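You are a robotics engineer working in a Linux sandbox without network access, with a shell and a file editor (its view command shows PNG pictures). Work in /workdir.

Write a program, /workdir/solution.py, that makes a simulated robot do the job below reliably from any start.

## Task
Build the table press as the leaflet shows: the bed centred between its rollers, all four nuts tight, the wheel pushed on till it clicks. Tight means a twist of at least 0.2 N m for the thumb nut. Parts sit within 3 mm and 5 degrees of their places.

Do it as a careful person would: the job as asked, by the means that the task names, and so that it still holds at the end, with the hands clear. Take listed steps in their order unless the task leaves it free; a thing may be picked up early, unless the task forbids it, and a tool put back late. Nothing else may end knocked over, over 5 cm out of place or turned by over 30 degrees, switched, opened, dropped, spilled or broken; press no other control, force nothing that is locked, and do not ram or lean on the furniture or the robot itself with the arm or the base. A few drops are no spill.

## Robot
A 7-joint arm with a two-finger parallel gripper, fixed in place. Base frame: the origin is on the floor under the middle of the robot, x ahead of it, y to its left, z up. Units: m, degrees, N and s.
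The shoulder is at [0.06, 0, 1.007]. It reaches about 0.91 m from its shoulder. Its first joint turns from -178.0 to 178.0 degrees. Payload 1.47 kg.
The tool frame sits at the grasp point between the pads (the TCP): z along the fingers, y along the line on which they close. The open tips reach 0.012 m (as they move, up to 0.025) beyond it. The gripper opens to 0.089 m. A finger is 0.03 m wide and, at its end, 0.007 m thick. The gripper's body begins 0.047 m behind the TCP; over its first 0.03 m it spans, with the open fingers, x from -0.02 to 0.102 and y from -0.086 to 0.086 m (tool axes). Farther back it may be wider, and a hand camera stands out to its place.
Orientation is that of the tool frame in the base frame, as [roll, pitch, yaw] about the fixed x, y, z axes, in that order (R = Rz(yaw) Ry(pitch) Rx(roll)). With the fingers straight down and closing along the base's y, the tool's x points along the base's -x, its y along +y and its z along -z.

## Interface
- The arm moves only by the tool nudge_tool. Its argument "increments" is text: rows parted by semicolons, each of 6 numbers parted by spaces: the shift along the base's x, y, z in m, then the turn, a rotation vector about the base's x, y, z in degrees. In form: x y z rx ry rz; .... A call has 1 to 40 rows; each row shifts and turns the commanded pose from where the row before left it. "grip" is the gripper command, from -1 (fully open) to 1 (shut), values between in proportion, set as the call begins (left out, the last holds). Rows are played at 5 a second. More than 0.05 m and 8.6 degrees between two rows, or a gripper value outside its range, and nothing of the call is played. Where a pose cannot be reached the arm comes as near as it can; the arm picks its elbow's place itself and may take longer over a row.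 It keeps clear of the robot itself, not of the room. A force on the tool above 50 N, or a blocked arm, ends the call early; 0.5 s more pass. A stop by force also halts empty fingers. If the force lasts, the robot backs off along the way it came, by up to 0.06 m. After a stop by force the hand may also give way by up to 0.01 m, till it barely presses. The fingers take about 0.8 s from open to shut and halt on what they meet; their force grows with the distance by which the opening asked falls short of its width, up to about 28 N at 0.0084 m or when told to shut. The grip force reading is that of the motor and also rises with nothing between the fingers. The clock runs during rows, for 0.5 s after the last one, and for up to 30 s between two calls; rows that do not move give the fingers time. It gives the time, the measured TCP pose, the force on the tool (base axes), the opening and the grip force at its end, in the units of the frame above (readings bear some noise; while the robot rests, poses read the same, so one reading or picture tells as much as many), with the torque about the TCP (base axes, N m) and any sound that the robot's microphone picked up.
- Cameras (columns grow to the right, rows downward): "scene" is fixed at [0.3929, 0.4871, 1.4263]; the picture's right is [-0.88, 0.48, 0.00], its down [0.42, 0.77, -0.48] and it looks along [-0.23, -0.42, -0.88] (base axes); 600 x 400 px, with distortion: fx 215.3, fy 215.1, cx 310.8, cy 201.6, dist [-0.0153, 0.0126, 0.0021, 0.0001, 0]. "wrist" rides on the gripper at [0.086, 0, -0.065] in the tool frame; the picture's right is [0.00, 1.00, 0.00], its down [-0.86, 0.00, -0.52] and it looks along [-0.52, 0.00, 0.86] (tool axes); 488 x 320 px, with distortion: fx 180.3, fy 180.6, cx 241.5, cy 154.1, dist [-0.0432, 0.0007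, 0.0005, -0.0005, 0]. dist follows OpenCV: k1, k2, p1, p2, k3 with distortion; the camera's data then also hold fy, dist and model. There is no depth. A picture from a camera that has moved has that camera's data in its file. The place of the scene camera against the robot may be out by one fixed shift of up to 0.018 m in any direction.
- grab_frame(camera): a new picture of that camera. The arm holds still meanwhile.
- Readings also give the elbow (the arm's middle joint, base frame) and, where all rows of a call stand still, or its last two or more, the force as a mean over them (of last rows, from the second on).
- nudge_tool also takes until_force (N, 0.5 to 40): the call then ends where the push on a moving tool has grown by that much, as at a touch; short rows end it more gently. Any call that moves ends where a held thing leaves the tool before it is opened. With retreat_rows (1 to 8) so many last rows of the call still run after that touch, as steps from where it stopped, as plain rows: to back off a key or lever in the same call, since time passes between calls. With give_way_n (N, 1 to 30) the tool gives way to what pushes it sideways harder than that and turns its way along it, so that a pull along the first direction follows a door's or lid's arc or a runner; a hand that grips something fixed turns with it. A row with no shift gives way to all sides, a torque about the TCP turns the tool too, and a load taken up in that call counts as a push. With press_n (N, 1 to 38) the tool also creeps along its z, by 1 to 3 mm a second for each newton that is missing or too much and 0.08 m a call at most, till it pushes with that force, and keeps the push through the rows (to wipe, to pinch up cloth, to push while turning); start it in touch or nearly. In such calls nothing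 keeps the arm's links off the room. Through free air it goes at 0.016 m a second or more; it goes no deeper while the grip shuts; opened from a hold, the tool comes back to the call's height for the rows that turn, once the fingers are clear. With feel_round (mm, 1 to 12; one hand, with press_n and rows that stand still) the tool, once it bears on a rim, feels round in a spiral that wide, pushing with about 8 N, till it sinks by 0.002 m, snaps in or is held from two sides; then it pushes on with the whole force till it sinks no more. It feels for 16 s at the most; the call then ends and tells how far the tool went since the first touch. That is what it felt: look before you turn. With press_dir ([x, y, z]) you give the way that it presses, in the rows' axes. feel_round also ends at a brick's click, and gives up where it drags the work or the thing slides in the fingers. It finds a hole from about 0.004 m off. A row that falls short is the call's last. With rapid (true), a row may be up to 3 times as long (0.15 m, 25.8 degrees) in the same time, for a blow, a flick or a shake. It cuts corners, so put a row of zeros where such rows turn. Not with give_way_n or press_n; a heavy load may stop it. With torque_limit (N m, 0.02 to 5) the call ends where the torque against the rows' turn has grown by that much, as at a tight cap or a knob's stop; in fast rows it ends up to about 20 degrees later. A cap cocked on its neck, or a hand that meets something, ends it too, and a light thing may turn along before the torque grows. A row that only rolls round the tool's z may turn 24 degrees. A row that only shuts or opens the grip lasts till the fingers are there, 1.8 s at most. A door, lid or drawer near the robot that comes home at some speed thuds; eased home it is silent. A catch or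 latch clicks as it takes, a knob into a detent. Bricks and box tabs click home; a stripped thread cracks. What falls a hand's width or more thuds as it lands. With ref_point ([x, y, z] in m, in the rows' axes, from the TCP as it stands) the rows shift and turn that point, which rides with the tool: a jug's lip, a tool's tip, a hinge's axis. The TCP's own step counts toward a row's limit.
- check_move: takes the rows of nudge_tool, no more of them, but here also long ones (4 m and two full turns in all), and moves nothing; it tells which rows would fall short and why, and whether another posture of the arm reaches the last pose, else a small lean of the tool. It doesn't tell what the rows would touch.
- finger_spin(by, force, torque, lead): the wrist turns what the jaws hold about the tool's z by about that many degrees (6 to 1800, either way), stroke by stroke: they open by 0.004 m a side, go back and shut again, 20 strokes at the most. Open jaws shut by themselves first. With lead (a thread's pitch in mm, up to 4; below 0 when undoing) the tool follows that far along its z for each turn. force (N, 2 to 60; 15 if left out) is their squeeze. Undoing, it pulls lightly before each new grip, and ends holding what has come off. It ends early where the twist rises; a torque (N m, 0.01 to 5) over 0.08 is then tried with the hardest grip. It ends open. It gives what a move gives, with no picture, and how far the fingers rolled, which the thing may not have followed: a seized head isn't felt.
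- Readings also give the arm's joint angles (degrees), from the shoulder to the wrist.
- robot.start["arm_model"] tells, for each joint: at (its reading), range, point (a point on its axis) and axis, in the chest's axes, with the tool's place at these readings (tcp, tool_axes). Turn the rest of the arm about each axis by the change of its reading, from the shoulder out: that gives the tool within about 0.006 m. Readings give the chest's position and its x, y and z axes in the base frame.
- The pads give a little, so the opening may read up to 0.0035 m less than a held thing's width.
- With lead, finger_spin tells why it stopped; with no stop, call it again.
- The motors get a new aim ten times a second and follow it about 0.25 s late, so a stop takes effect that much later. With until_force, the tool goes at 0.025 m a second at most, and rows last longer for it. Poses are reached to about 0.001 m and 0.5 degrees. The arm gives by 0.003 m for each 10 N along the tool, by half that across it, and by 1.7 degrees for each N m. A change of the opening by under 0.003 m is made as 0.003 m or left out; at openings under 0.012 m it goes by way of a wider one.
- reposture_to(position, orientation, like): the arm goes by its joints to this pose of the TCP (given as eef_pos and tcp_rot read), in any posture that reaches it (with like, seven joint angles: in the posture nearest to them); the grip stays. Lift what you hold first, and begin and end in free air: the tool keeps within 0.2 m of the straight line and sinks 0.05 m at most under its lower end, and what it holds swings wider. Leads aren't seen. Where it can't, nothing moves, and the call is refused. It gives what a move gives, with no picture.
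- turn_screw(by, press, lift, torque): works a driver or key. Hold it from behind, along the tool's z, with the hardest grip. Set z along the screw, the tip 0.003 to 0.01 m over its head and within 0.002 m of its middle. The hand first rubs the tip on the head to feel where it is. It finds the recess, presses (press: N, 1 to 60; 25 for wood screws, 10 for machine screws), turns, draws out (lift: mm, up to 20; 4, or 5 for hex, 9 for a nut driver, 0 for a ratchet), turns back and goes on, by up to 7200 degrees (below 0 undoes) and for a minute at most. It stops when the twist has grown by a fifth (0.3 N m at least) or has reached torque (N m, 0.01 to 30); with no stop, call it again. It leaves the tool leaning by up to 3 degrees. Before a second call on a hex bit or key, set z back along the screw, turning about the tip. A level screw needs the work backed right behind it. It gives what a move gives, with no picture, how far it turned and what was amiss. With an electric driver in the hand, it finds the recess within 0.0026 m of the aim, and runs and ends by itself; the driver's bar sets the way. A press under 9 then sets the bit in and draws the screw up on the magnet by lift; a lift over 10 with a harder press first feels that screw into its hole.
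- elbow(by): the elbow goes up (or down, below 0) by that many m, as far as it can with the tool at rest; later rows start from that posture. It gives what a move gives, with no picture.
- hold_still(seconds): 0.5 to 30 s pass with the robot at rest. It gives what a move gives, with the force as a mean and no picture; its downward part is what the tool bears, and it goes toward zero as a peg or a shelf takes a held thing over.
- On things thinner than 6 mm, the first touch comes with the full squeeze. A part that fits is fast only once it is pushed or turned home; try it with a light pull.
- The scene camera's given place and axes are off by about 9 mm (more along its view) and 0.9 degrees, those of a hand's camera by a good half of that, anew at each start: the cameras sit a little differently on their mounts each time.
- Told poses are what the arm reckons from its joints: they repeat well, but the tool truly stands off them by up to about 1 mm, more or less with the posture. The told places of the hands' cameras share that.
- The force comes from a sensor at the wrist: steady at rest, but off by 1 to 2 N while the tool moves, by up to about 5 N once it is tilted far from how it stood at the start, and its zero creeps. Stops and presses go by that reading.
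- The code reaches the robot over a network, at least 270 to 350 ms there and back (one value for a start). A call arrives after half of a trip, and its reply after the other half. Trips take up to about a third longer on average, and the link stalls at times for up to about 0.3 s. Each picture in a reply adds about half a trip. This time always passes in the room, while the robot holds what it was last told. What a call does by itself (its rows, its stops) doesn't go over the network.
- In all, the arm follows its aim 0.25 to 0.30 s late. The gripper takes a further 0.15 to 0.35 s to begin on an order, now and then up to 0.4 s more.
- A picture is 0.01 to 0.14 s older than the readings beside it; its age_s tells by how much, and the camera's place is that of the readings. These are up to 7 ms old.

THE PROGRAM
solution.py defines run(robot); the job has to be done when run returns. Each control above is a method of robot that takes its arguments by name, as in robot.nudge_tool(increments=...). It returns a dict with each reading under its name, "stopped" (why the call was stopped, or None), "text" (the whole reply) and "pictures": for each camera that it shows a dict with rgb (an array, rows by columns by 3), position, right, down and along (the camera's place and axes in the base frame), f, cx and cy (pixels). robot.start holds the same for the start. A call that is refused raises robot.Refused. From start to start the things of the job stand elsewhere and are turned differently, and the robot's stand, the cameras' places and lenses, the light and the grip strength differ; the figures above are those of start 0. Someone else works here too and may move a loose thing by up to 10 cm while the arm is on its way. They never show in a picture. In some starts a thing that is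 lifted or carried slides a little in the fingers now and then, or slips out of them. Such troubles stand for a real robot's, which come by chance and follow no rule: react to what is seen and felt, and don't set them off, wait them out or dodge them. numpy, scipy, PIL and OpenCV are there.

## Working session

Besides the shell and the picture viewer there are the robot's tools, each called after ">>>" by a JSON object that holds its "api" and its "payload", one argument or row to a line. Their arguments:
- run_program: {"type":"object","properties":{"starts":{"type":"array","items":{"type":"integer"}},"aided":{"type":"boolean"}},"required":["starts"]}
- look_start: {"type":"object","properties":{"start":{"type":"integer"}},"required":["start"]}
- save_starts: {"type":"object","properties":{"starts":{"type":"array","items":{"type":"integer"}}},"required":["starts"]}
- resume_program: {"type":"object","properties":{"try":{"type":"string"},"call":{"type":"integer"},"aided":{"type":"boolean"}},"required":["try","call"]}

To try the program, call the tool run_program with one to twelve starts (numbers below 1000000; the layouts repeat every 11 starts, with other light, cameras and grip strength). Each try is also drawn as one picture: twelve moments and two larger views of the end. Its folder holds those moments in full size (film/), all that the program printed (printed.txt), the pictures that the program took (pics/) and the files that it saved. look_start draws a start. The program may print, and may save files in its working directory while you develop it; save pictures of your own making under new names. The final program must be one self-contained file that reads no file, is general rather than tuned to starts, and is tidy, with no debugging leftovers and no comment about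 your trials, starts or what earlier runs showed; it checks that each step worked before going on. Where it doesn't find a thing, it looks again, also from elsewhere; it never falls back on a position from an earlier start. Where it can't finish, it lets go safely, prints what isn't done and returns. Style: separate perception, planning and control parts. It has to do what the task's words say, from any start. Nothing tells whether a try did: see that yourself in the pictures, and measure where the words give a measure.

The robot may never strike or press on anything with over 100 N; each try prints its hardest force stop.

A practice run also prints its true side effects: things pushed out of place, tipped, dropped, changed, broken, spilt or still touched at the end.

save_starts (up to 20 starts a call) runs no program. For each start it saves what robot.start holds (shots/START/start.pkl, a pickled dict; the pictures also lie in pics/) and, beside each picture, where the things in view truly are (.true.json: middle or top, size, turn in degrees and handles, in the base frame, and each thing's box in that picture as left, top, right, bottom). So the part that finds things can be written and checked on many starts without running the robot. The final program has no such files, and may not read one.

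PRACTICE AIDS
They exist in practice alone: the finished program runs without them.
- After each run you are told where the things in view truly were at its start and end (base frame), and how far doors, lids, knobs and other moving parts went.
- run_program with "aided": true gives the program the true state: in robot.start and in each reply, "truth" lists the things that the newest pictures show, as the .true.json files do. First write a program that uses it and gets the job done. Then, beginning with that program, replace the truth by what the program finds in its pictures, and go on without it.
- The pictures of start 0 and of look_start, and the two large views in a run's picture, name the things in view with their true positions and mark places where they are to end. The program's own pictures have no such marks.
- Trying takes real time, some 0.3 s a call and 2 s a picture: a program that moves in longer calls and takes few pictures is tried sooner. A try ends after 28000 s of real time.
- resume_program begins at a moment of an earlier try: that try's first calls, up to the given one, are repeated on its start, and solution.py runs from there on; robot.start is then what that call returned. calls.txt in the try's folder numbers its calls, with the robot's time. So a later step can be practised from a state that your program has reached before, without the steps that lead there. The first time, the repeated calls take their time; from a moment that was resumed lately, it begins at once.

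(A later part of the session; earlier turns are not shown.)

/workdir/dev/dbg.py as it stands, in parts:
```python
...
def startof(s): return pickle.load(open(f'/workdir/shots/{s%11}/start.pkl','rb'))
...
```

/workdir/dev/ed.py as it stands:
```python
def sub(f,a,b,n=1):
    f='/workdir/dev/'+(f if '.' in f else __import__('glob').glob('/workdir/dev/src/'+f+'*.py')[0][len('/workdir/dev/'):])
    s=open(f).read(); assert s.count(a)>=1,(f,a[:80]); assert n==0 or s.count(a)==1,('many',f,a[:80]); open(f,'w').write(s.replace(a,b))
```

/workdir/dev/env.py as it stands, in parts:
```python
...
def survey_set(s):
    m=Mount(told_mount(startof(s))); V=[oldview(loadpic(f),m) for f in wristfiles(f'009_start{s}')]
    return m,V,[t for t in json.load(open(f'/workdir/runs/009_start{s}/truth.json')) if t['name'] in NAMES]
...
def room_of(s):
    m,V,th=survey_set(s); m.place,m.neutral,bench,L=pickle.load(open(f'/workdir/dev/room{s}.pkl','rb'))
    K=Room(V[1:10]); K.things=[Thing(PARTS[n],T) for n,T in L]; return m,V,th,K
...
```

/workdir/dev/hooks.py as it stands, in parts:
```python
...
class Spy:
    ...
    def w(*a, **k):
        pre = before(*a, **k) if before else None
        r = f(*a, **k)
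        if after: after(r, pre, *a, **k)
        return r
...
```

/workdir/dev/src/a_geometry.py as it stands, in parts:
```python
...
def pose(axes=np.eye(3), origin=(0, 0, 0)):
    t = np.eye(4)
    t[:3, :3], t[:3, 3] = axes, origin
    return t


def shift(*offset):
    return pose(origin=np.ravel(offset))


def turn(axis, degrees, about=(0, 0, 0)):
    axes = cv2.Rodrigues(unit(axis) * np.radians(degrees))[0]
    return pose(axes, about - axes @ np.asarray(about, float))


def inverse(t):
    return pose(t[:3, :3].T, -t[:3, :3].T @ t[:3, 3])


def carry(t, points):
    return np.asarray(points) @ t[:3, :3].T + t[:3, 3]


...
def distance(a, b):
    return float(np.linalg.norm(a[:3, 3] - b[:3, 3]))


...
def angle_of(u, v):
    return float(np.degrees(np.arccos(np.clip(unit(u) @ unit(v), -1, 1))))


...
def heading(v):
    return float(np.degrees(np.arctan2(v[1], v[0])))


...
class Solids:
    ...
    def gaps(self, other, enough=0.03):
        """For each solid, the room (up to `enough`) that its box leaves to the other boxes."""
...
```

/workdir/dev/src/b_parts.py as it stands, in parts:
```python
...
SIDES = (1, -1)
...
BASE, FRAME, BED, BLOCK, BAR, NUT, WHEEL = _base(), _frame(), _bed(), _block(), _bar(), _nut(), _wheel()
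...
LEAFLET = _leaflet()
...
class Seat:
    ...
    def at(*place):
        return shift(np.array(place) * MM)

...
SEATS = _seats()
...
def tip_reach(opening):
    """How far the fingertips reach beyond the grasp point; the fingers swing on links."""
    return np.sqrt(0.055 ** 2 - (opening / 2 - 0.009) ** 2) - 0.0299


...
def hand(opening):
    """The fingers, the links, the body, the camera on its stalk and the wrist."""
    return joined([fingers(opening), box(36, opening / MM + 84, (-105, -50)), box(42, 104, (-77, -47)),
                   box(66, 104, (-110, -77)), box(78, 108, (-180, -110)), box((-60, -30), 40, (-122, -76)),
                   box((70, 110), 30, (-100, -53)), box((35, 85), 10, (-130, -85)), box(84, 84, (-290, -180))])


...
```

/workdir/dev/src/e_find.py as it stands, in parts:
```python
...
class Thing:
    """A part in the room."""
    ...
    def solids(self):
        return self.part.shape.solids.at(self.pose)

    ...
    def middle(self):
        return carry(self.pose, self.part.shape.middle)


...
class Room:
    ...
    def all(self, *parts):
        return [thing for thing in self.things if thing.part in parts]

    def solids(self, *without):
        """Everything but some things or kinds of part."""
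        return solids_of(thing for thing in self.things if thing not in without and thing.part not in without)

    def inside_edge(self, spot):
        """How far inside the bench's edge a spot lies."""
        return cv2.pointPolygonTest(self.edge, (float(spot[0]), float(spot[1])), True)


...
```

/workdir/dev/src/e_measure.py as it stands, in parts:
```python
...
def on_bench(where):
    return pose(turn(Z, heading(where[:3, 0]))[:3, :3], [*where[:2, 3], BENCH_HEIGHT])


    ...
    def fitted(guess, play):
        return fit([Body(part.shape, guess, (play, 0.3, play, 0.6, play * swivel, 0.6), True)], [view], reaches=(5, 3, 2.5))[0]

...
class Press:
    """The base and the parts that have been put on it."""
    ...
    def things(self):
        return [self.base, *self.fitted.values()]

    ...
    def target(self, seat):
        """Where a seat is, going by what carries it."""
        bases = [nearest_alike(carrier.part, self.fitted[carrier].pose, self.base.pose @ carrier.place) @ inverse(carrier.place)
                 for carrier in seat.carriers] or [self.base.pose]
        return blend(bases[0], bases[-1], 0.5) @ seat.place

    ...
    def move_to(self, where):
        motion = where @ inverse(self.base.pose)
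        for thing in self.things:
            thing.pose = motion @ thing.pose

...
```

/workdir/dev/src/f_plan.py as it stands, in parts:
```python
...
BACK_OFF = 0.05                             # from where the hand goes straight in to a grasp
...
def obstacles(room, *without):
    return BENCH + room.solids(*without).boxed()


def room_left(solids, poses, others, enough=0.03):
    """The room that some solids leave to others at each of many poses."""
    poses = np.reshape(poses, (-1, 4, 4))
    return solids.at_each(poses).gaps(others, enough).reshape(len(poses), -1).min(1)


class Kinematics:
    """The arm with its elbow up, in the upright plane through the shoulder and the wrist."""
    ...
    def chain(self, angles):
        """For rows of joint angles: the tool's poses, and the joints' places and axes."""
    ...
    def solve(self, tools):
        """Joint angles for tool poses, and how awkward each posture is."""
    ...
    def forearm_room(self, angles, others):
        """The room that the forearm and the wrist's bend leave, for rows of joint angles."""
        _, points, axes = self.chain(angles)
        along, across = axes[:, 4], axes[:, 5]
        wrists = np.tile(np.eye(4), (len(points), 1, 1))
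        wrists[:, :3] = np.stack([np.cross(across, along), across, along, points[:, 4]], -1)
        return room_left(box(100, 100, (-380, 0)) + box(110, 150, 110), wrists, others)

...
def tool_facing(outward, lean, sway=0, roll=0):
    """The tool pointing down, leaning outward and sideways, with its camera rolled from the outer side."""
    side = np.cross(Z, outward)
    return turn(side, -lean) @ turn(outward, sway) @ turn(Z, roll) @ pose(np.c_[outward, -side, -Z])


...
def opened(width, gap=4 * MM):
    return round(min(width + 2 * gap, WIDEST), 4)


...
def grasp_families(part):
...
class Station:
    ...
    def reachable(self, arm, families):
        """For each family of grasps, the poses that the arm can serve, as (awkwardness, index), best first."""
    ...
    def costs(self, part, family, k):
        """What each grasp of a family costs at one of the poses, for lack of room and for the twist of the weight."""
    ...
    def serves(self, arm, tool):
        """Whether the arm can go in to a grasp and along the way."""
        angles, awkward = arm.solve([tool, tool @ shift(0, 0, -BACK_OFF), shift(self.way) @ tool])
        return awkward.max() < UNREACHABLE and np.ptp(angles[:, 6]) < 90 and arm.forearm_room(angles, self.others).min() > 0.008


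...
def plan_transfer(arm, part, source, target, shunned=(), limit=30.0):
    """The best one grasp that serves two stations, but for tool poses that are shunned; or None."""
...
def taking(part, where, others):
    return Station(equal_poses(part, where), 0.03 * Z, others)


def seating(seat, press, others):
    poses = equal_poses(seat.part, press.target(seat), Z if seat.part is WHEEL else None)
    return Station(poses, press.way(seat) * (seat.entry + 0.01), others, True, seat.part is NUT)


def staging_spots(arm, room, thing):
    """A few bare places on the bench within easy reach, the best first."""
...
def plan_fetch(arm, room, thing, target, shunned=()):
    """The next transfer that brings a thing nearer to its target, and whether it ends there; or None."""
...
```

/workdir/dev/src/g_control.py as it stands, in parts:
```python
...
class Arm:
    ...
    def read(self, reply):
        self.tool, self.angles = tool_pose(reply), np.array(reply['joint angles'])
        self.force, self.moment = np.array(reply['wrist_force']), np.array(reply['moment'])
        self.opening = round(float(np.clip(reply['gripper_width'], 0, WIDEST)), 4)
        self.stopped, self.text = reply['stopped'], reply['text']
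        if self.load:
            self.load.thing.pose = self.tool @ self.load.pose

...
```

```bash
cd /workdir/dev
cat >> env.py <<'EOF'
def arm_of(s):
    st=startof(s); return Kinematics(st['arm_model'],pose(np.transpose(st['chest axes']),st['chest position']),pose(Rotation.from_euler('xyz',st['tcp_rot'],degrees=True).as_matrix(),st['eef_pos']))
def true_room(s):
    m,V,th,K=room_of(s); K.things=[x for x in K.things if x.part not in (BLOCK,NUT)]
    for t in th:
        if t['name']=='bearing block': K.things.append(Thing(BLOCK,shift(t['centre'])@turn(Z,t['yaw'])@turn(X,t['tilt'])@shift(0,0,-0.011)))
        if t['name']=='thumb nut': K.things.append(Thing(NUT,shift(t['centre'])@shift(0,0,-0.007)))
    return m,K
def built(K,n):
    P=Press(K.all(BASE)[0])
    for seat in SEATS[:n]:
        x=min((t for t in K.all(seat.part) if t not in P.things),key=lambda t:np.linalg.norm(t.middle-P.base.middle)); x.pose=P.target(seat); P.fitted[seat]=x
    return P
def tinfo(arm,t):
    if t is None: return 'NONE'
    q,a=arm.solve([t.source@t.grasp,t.target@t.grasp])
    return 'c%.1f w%.0f %s lean %.0f/%.0f j4 %.0f/%.0f j5 %.0f/%.0f j6 %.0f/%.0f j7 %.0f/%.0f'%(t.cost,t.hold.width*1e3,(carry(t.grasp,[0,0,tip_reach(t.hold.width)])*1e3).round().astype(int),*[angle_of((T@t.grasp)[:3,2],-Z) for T in (t.source,t.target)],*q[:,3:].T.ravel())
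EOF
cat > t11.py <<'EOF'
exec(open('/workdir/dev/env.py').read())
for s in range(11):
    m,K=true_room(s); arm=arm_of(s); P=built(K,13); w=K.all(WHEEL)[0]; seat=SEATS[-1]; B=P.base.pose.copy(); lf=K.all(LEAFLET)[0]
    def go():
        O=obstacles(K,w); return plan_transfer(arm,WHEEL,taking(WHEEL,w.pose,O),seating(seat,P,O))
    t=go(); print(s,'yaw %.0f'%heading(B[:3,0]),'r %.2f'%np.linalg.norm(B[:2,3]-[0.06,0]),'leaf',(carry(inverse(lf.pose),B[:3,3])*1e3).round(),tinfo(arm,t))
    if t is None or t.cost>6:
        for pull,yaw in ((0.045,0),(0.06,0),(0.075,0),(0.09,0),(0,25),(0,-25),(0.03,25),(0.03,-25),(0.045,25),(0.045,-25)):
            P.move_to(B@shift(-pull,0,0)@turn(Z,yaw)); print('   ',pull,yaw,'gap %.0f'%(P.base.solids.gaps(K.solids(*P.things)).min()*1e3),'edge %.0f'%(1e3*min(K.inside_edge(carry(P.base.pose,[a*.085,b*.075,0])) for a in SIDES for b in SIDES)),tinfo(arm,go()))
EOF
python3 t11.py
```

```text
0 yaw -10 r 0.55 leaf [  52. -174.   -1.] c3.8 w28 [12  0 14] lean 45/52 j4 92/60 j5 -64/43 j6 49/93 j7 121/10
1 yaw -133 r 0.42 leaf [ 106. -226.    3.] c5.9 w28 [10  0 16] lean 45/60 j4 96/169 j5 -68/89 j6 45/58 j7 121/77
2 yaw 131 r 0.62 leaf [  63. -129.    1.] c3.4 w28 [-10   0  16] lean 45/47 j4 64/74 j5 -56/-48 j6 53/75 j7 107/-36
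3 yaw 47 r 0.55 leaf [  81. -159.   -4.] NONE
    0.045 0 gap 30 edge 109 NONE
    0.06 0 gap 30 edge 94 NONE
    0.075 0 gap 30 edge 79 NONE
    0.09 0 gap 30 edge 64 NONE
    0 25 gap 30 edge 132 NONE
    0 -25 gap 30 edge 134 NONE
    0.03 25 gap 30 edge 102 NONE
    0.03 -25 gap 30 edge 104 NONE
    0.045 25 gap 30 edge 87 c4.7 w28 [ 0 -9 19] lean 60/33 j4 77/58 j5 -80/-22 j6 55/92 j7 126/-11
    0.045 -25 gap 30 edge 89 NONE
4 yaw -122 r 0.54 leaf [  31. -176.    4.] c5.2 w28 [ 0 10 16] lean 45/60 j4 82/141 j5 -62/83 j6 48/60 j7 114/84
5 yaw -142 r 0.56 leaf [  92. -131.   -1.] c6.3 w28 [ 0 12 14] lean 45/60 j4 86/146 j5 -61/-102 j6 51/52 j7 118/-82
    0.045 0 gap -7 edge 207 c6.5 w28 [12  0 14] lean 45/60 j4 86/138 j5 -61/-103 j6 51/50 j7 118/-85
    0.06 0 gap -10 edge 222 c6.5 w28 [ 0 12 14] lean 45/60 j4 86/135 j5 -61/-103 j6 51/49 j7 118/-86
    0.075 0 gap -12 edge 237 c6.5 w28 [12  0 14] lean 45/60 j4 86/133 j5 -61/-104 j6 51/49 j7 118/-87
    0.09 0 gap -25 edge 252 c6.3 w28 [ 0 12 25] lean 60/41 j4 85/127 j5 -75/-76 j6 61/35 j7 130/-108
    0 25 gap 13 edge 151 c5.1 w28 [-12   0  14] lean 45/52 j4 86/142 j5 -61/90 j6 51/46 j7 118/76
    0 -25 gap 2 edge 144 c4.2 w28 [ 0 12 14] lean 45/52 j4 86/131 j5 -61/-72 j6 51/56 j7 118/-78
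    0.03 25 gap -4 edge 181 c5.1 w28 [12  0 14] lean 45/52 j4 86/136 j5 -61/89 j6 51/45 j7 118/78
    0.03 -25 gap -9 edge 174 c4.2 w28 [ 0 12 14] lean 45/52 j4 86/126 j5 -61/-72 j6 51/55 j7 118/-81
    0.045 25 gap -9 edge 196 c5.1 w28 [ 0 12 14] lean 45/52 j4 86/134 j5 -61/89 j6 51/45 j7 118/79
    0.045 -25 gap -9 edge 189 c4.2 w28 [ 0 12 14] lean 45/52 j4 86/123 j5 -61/-72 j6 51/55 j7 118/-82
6 yaw 9 r 0.49 leaf [  23. -161.   10.] c6.6 w28 [ 9  0 19] lean 60/52 j4 107/82 j5 91/47 j6 53/82 j7 -141/-17
    0.045 0 gap -6 edge 92 c4.1 w28 [-12   0  14] lean 45/47 j4 106/61 j5 76/28 j6 40/101 j7 -124/14
    0.06 0 gap -6 edge 80 c4.1 w28 [ 0 10 16] lean 45/47 j4 106/67 j5 76/28 j6 40/99 j7 -124/13
    0.075 0 gap -6 edge 67 c4.0 w28 [-12   0  14] lean 45/45 j4 106/63 j5 76/20 j6 40/103 j7 -124/26
    0.09 0 gap -6 edge 55 c3.7 w28 [ 0 10 12] lean 30/69 j4 104/64 j5 51/42 j6 33/111 j7 -99/-13
    0 25 gap 30 edge 143 NONE
    0 -25 gap 17 edge 134 c3.5 w28 [  0 -10  12] lean 30/64 j4 104/68 j5 51/46 j6 33/101 j7 -99/7
    0.03 25 gap 19 edge 119 NONE
    0.03 -25 gap -1 edge 110 c3.3 w28 [10  0 12] lean 30/60 j4 104/61 j5 51/36 j6 33/107 j7 -99/36
    0.045 25 gap 11 edge 107 NONE
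    0.045 -25 gap -7 edge 98 c3.3 w28 [  0 -10  12] lean 30/60 j4 104/68 j5 51/36 j6 33/105 j7 -99/34
7 yaw 41 r 0.47 leaf [  34. -164.   -1.] NONE
    0.045 0 gap 30 edge 91 NONE
    0.06 0 gap 30 edge 76 c9.5 w28 [ 0 12 17] lean 61/30 j4 119/75 j5 128/3 j6 40/91 j7 -155/5
    0.075 0 gap 30 edge 61 c4.9 w28 [ 0 -9 19] lean 60/30 j4 101/80 j5 -79/3 j6 60/89 j7 139/5
    0.09 0 gap 30 edge 46 c4.9 w28 [ 0 -9 19] lean 60/30 j4 101/85 j5 -79/3 j6 60/87 j7 139/5
    0 25 gap 28 edge 119 NONE
    0 -25 gap 23 edge 115 NONE
    0.03 25 gap 29 edge 89 NONE
    0.03 -25 gap 25 edge 85 c9.6 w28 [ 0  9 19] lean 61/30 j4 119/72 j5 128/11 j6 40/90 j7 -155/19
    0.045 25 gap 30 edge 74 c5.0 w28 [ 0 -9 19] lean 60/33 j4 101/73 j5 -79/-16 j6 60/90 j7 139/2
    0.045 -25 gap 25 edge 70 c6.6 w28 [ 0 -9 26] lean 45/69 j4 103/62 j5 -66/46 j6 48/110 j7 -55/151
8 yaw -134 r 0.62 leaf [  50. -127.    5.] c5.7 w28 [  0 -12  17] lean 60/41 j4 66/133 j5 -73/83 j6 62/31 j7 122/105
9 yaw -145 r 0.59 leaf [   0. -149.   -3.] c5.0 w28 [-12   0  17] lean 60/41 j4 75/132 j5 -74/-68 j6 62/43 j7 126/-102
10 yaw -44 r 0.51 leaf [  90. -136.   14.] c3.4 w28 [  0 -10  12] lean 30/60 j4 87/72 j5 -43/43 j6 39/98 j7 92/39
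```

```bash
cd /workdir/dev; python3 - <<'EOF'
from ed import sub
sub('b_',"at(80, 0, 76) @ turn(Y, 90), {17:","at(80, 0, 76) @ turn(Y, 90), {18:")
sub('f_',"range(0, 360, 15)):\n        ahead","np.arange(0, 360, 7.5 if part in (WHEEL, BLOCK) else 15)):\n        ahead")
sub('f_',"(seat.entry + 0.01), others","(seat.entry + 0.007), others")
EOF
cat > t11.py <<'EOF'
exec(open('/workdir/dev/env.py').read())
for s in (3,7):
    m,K=true_room(s); arm=arm_of(s); P=built(K,13); w=K.all(WHEEL)[0]; seat=SEATS[-1]; B=P.base.pose.copy(); lf=K.all(LEAFLET)[0]
    def go():
        O=obstacles(K,w); return plan_transfer(arm,WHEEL,taking(WHEEL,w.pose,O),seating(seat,P,O))
    for pull in (0,0.025,0.04,0.047,0.065,0.085):
        row=[]
        for yaw in (-27,-15,0,15,27):
            P.move_to(B@shift(-pull,0,0)@turn(Z,yaw,[0.055,0,0])); t=go()
            row.append('%3.0fmm '%(distance(B,P.base.pose)*1e3)+(' '.join(tinfo(arm,t).split()[:1]+[x for x in tinfo(arm,t).split() if '/' in x][:1])).ljust(12))
        print(s,pull,' | '.join(row))
EOF
time python3 t11.py
```

```text
3 0  26mm NONE         |  14mm NONE         |   0mm NONE         |  14mm NONE         |  26mm NONE        
3 0.025  31mm NONE         |  27mm NONE         |  25mm NONE         |  27mm NONE         |  31mm c9.4 68/37  
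3 0.04  42mm c8.8 68/37   |  41mm NONE         |  40mm NONE         |  41mm NONE         |  42mm c5.5 60/52  
3 0.047  48mm c8.6 68/27   |  47mm NONE         |  47mm NONE         |  47mm c8.6 68/27   |  48mm c4.6 60/33  
3 0.065  64mm c8.5 68/23   |  65mm NONE         |  65mm c8.5 68/27   |  65mm c4.9 60/41   |  64mm c4.1 52/47  
3 0.085  83mm c4.7 60/33   |  84mm c8.4 68/23   |  85mm c8.4 68/23   |  84mm c4.7 60/33   |  83mm c3.9 52/40  
7 0  26mm NONE         |  14mm NONE         |   0mm NONE         |  14mm NONE         |  26mm NONE        
7 0.025  31mm c10.0 61/42  |  27mm c15.1 68/37  |  25mm NONE         |  27mm NONE         |  31mm c11.5 68/37 
7 0.04  42mm c4.4 52/40   |  41mm c10.9 68/23  |  40mm NONE         |  41mm c11.1 68/27  |  42mm c5.4 60/41  
7 0.047  48mm c4.2 52/38   |  47mm c9.6 61/33   |  47mm c10.9 68/23  |  47mm c10.9 68/23  |  48mm c4.9 60/30  
7 0.065  64mm c3.8 45/47   |  65mm c4.2 52/38   |  65mm c5.1 60/30   |  65mm c5.1 60/30   |  64mm c4.2 52/38  
7 0.085  83mm c3.4 37/54   |  84mm c3.8 45/47   |  85mm c4.2 52/38   |  84mm c4.2 52/38   |  83mm c3.8 45/47  
real	0m52.204s
user	0m51.833s
sys	0m0.316s
```

```bash
cd /workdir/dev; cat > t12.py <<'EOF'
exec(open('/workdir/dev/env.py').read())
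s=2; m,K=true_room(s); arm=arm_of(s); P=built(K,5); lf=K.all(LEAFLET)[0]
for b in K.all(BLOCK): print(b.middle,b.pose[2,:3],heading(b.pose[:3,0]),np.linalg.norm(b.middle[:2]-[0.06,0]),'in leaflet',carry(inverse(lf.pose),b.middle))
print(lf.pose)
b=max(K.all(BLOCK),key=lambda b:np.linalg.norm(b.middle[:2])); O=obstacles(K,b); S=taking(BLOCK,b.pose,O); F=grasp_families(BLOCK)
rows=[]
for f,takes in zip(F,S.reachable(arm,F)):
    for c,k in takes:
        cost=S.costs(BLOCK,f,k); T=S.poses[k]@f.tools[np.argmin(cost+f.shallow)]; q,a=arm.solve([T,T@shift(0,0,-BACK_OFF),shift(S.way)@T])
        rows.append((c,f.hold.exact,round(f.hold.width*1e3),round(heading(T[:3,2])),round(angle_of(T[:3,2],-Z)),round(cost.min(),1),round(room_left(hand(opened(f.hold.width)),S.poses[k]@f.tools,O).max()*1e3,1),S.serves(arm,T),q[0,3:].round(),a.round(1),round(arm.forearm_room(q,O).min()*1e3)))
for r in sorted(rows,key=lambda r:(r[5]>999,r[0]))[:14]: print(*r)
print(len(rows))
t0=time.time(); t,fin=plan_fetch(arm,K,b,seating(SEATS[5],P,O)); print(fin,tinfo(arm,t),time.time()-t0)
print(staging_spots(arm,K,b))
EOF
python3 t12.py
```

```text
[0.6301 0.3749 0.751 ] [0. 1. 0.] -137.0 0.6823275112223245 in leaflet [ 0.1799 -0.0888  0.0113]
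[0.798  0.448  0.7508] [0. 0. 1.] -42.0 0.8633353925329368 in leaflet [0.2535 0.0787 0.0026]
[[ 0.7343  0.6783 -0.0278  0.5585]
 [-0.6787  0.7326 -0.0527  0.5626]
 [-0.0154  0.0576  0.9982  0.7476]
 [ 0.      0.      0.      1.    ]]
3.41255567922295 True 23 48 52 1000.0 -4.5 False [ 36.  56.  16. -66.] [3.4 3.6 3.1] -5
3.412555679222952 True 23 48 53 1000.0 -4.5 False [ 36.  56.  16. -66.] [3.4 3.6 3.1] -5
3.5222840478977115 True 23 48 53 1000.0 -11.0 False [ 36.  57.  16. 114.] [3.5 3.6 3.2] -6
3.5222840478977178 True 23 48 52 1000.0 -11.0 False [ 36.  57.  16. 114.] [3.5 3.6 3.2] -6
4
True NONE 1.514556884765625
[array([0.416, 0.232]), array([0.328, 0.324]), array([0.024, 0.62 ])]
```

```bash
cd /workdir/dev; cat > t12.py <<'EOF'
exec(open('/workdir/dev/env.py').read())
s=2; m,K=true_room(s); arm=arm_of(s); P=built(K,5); lf=K.all(LEAFLET)[0]
th=[t for t in survey_set(2)[2] if 'leaflet' in t['name']][0]; print(th, lf.middle); print(arm.limits)
lf.pose=on_bench(lf.pose); lf.pose=shift((np.array(th['centre'])-lf.middle)*[1,1,0])@lf.pose
b=max(K.all(BLOCK),key=lambda b:np.linalg.norm(b.middle[:2])); O=obstacles(K,b)
for hd in (25,33,40,48,56):
  for lean in (45,52.5,60,67.5):
    out=turn(Z,hd)[:3,0]; R=tool_facing(out,lean); T=shift(b.middle+0.002*Z-R[:3,2]*0.022)@R
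    q,a=arm.solve(T); err=distance(arm.chain(q)[0][0],T)
    print(hd,lean,q[0].round(),'%.1f'%a[0],'err %.1f'%(err*1e3),'hand %.0f'%(room_left(hand(0.034),T,O)[0]*1e3),'arm %.0f'%(arm.forearm_room(q,O)[0]*1e3), (hand(0.034).at(T).gaps(O)*1e3).round()[8:])
EOF
python3 t12.py
```

```text
{'name': 'press leaflet', 'centre': [0.614, 0.63, 0.873], 'size': [0.42, 0.193, 0.265], 'yaw': -43.0, 'tilt': 0, 'foot_top_z': [0.74, 1.005]} [0.6094 0.6146 0.8788]
[[-175.  175.]
 [-116.  118.]
 [-175.  175.]
 [  -3.  181.]
 [-175.  175.]
 [ -95.  178.]
 [-175.  175.]]
25 45 [ 31.  76.   0.  49. -21.  11.  25.] 1000.0 err 0.0 hand -10 arm -9 [ -9. -10.  16.  30.  30.  30.  30.  17.]
25 52.5 [ 28.  77.   0.  49. -54.   3.  56.] 1000.0 err 0.0 hand -8 arm 2 [-6. -6. 21.  8. 25. 30. 30.  1.]
25 60 [ 39.  82.   0.  46.  54. -14. -46.] 1000.0 err 3.1 hand -12 arm -73 [ -6.  -7.  21.  -3.  10.  28.  30. -12.]
25 67.5 [ 37.  86.   0.  48.  28. -24. -21.] 1000.0 err 0.0 hand -29 arm -93 [-10. -11.  15. -10.  -5.  26.  30. -29.]
33 45 [32. 76.  0. 50.  7.  9. -8.] 1000.0 err 0.0 hand -13 arm -21 [-1. -3. 23. 22. 30. 30. 30. 30.]
33 52.5 [ 34.  77.   0.  52.  35.  -2. -34.] 1000.0 err 0.0 hand -12 arm -36 [ 3.  1. 29. 15. 24. 30. 30. 26.]
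33 60 [ 29.  79.   0.  56. -13. -15.  11.] 1000.0 err 0.0 hand -11 arm -10 [ 3.  1. 30. 13. 10. 30. 30. 17.]
33 67.5 [ 30.  84.   0.  53.  -7. -25.   5.] 1000.0 err 0.0 hand -12 arm -40 [-0. -2. 19. 12. -5. 30. 30. 12.]
40 45 [ 32.  77.   0.  47.  27.  13. -33.] 2.6 err 0.0 hand -10 arm -9 [ 6.  3. 29. 30. 30. 30. 30. 30.]
40 52.5 [ 34.  77.   0.  48.  60.   5. -63.] 1000.0 err 0.0 hand -10 arm -22 [ 9.  7. 30. 30. 24. 30. 30. 30.]
40 60 [  35.   79.    0.   42.  100.    5. -102.] 1000.0 err 0.0 hand -11 arm -25 [10.  8. 30. 30. 10. 30. 30. 30.]
40 67.5 [  33.   78.    0.   42.  137.   10. -140.] 1000.0 err 0.0 hand -11 arm -13 [ 7.  4. 20. 15. -5. 30. 30. 30.]
48 45 [ 30.  78.   0.  43.  39.  20. -50.] 2.3 err 0.0 hand -3 arm 5 [13.  9. 30. 30. 30. 30. 30. 30.]
48 52.5 [ 32.  77.   0.  46.  66.  14. -75.] 3.3 err 0.0 hand -3 arm 2 [17. 13. 30. 30. 25. 30. 30. 30.]
48 60 [  32.   77.    0.   45.   95.   14. -104.] 5.3 err 0.0 hand -3 arm -17 [18. 15. 30. 30. 10. 30. 30. 30.]
48 67.5 [  30.   77.    0.   47.  120.   19. -129.] 7.8 err 0.0 hand -5 arm -14 [14. 11. 20. 15. -5. 30. 30. 29.]
56 45 [ 28.  82.   0.  34.  42.  29. -59.] 1000.0 err 0.0 hand 0 arm 30 [19. 15. 30. 30. 30. 30. 30. 30.]
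56 52.5 [ 29.  79.   0.  42.  65.  23. -81.] 2.8 err 0.0 hand -1 arm 30 [23. 19. 30. 30. 24. 30. 30. 30.]
56 60 [  29.   78.    0.   44.   88.   23. -102.] 4.2 err 0.0 hand -1 arm 17 [24. 21. 30. 30. 10. 30. 30. 30.]
56 67.5 [  28.   78.    0.   46.  107.   27. -121.] 6.0 err 0.0 hand -5 arm 10 [21. 17. 19. 18. -5. 30. 30. 29.]
```

```bash
cd /workdir; ls; ls dev dev/src; wc -l dev/src/*.py; cat dev/cfg.json
```

```text
__pycache__
dev
pics
runs
shots
solution.py
start0
dev:
build.sh
cam0.py
cfg.json
col.pkl
col0.py
crop.py
dbg.py
ed.py
env.py
ex1.py
ex2.py
hooks.py
ims.py
kin0.py
lab0.pkl
lab1.pkl
lab10.pkl
lab2.pkl
lab3.pkl
lab4.pkl
lab5.pkl
lab6.pkl
lab7.pkl
lab8.pkl
lab9.pkl
label.py
lg.sh
lib0.py
meas.pkl
measure.py
mkviews.py
room0.pkl
room1.pkl
room10.pkl
room2.pkl
room3.pkl
room4.pkl
room5.pkl
room6.pkl
room7.pkl
room8.pkl
room9.pkl
shapes_fit.py
sheet.py
src
t1.py
t10.py
t11.py
t12.py
t2.py
t3.py
t4.py
t5.py
t6.py
t7.py
t8.py
t9.py
views.py
x1.py

dev/src:
a_geometry.py
b_parts.py
c_camera.py
d_fit.py
e_find.py
e_measure.py
f_plan.py
g_control.py
h_job.py
  294 dev/src/a_geometry.py
  191 dev/src/b_parts.py
  145 dev/src/c_camera.py
  182 dev/src/d_fit.py
  150 dev/src/e_find.py
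  152 dev/src/e_measure.py
  390 dev/src/f_plan.py
  158 dev/src/g_control.py
  237 dev/src/h_job.py
 1899 total
{"resume":"/workdir/runs/017_start0/state10.pkl","exec":"/workdir/dev/x1.py"}
```

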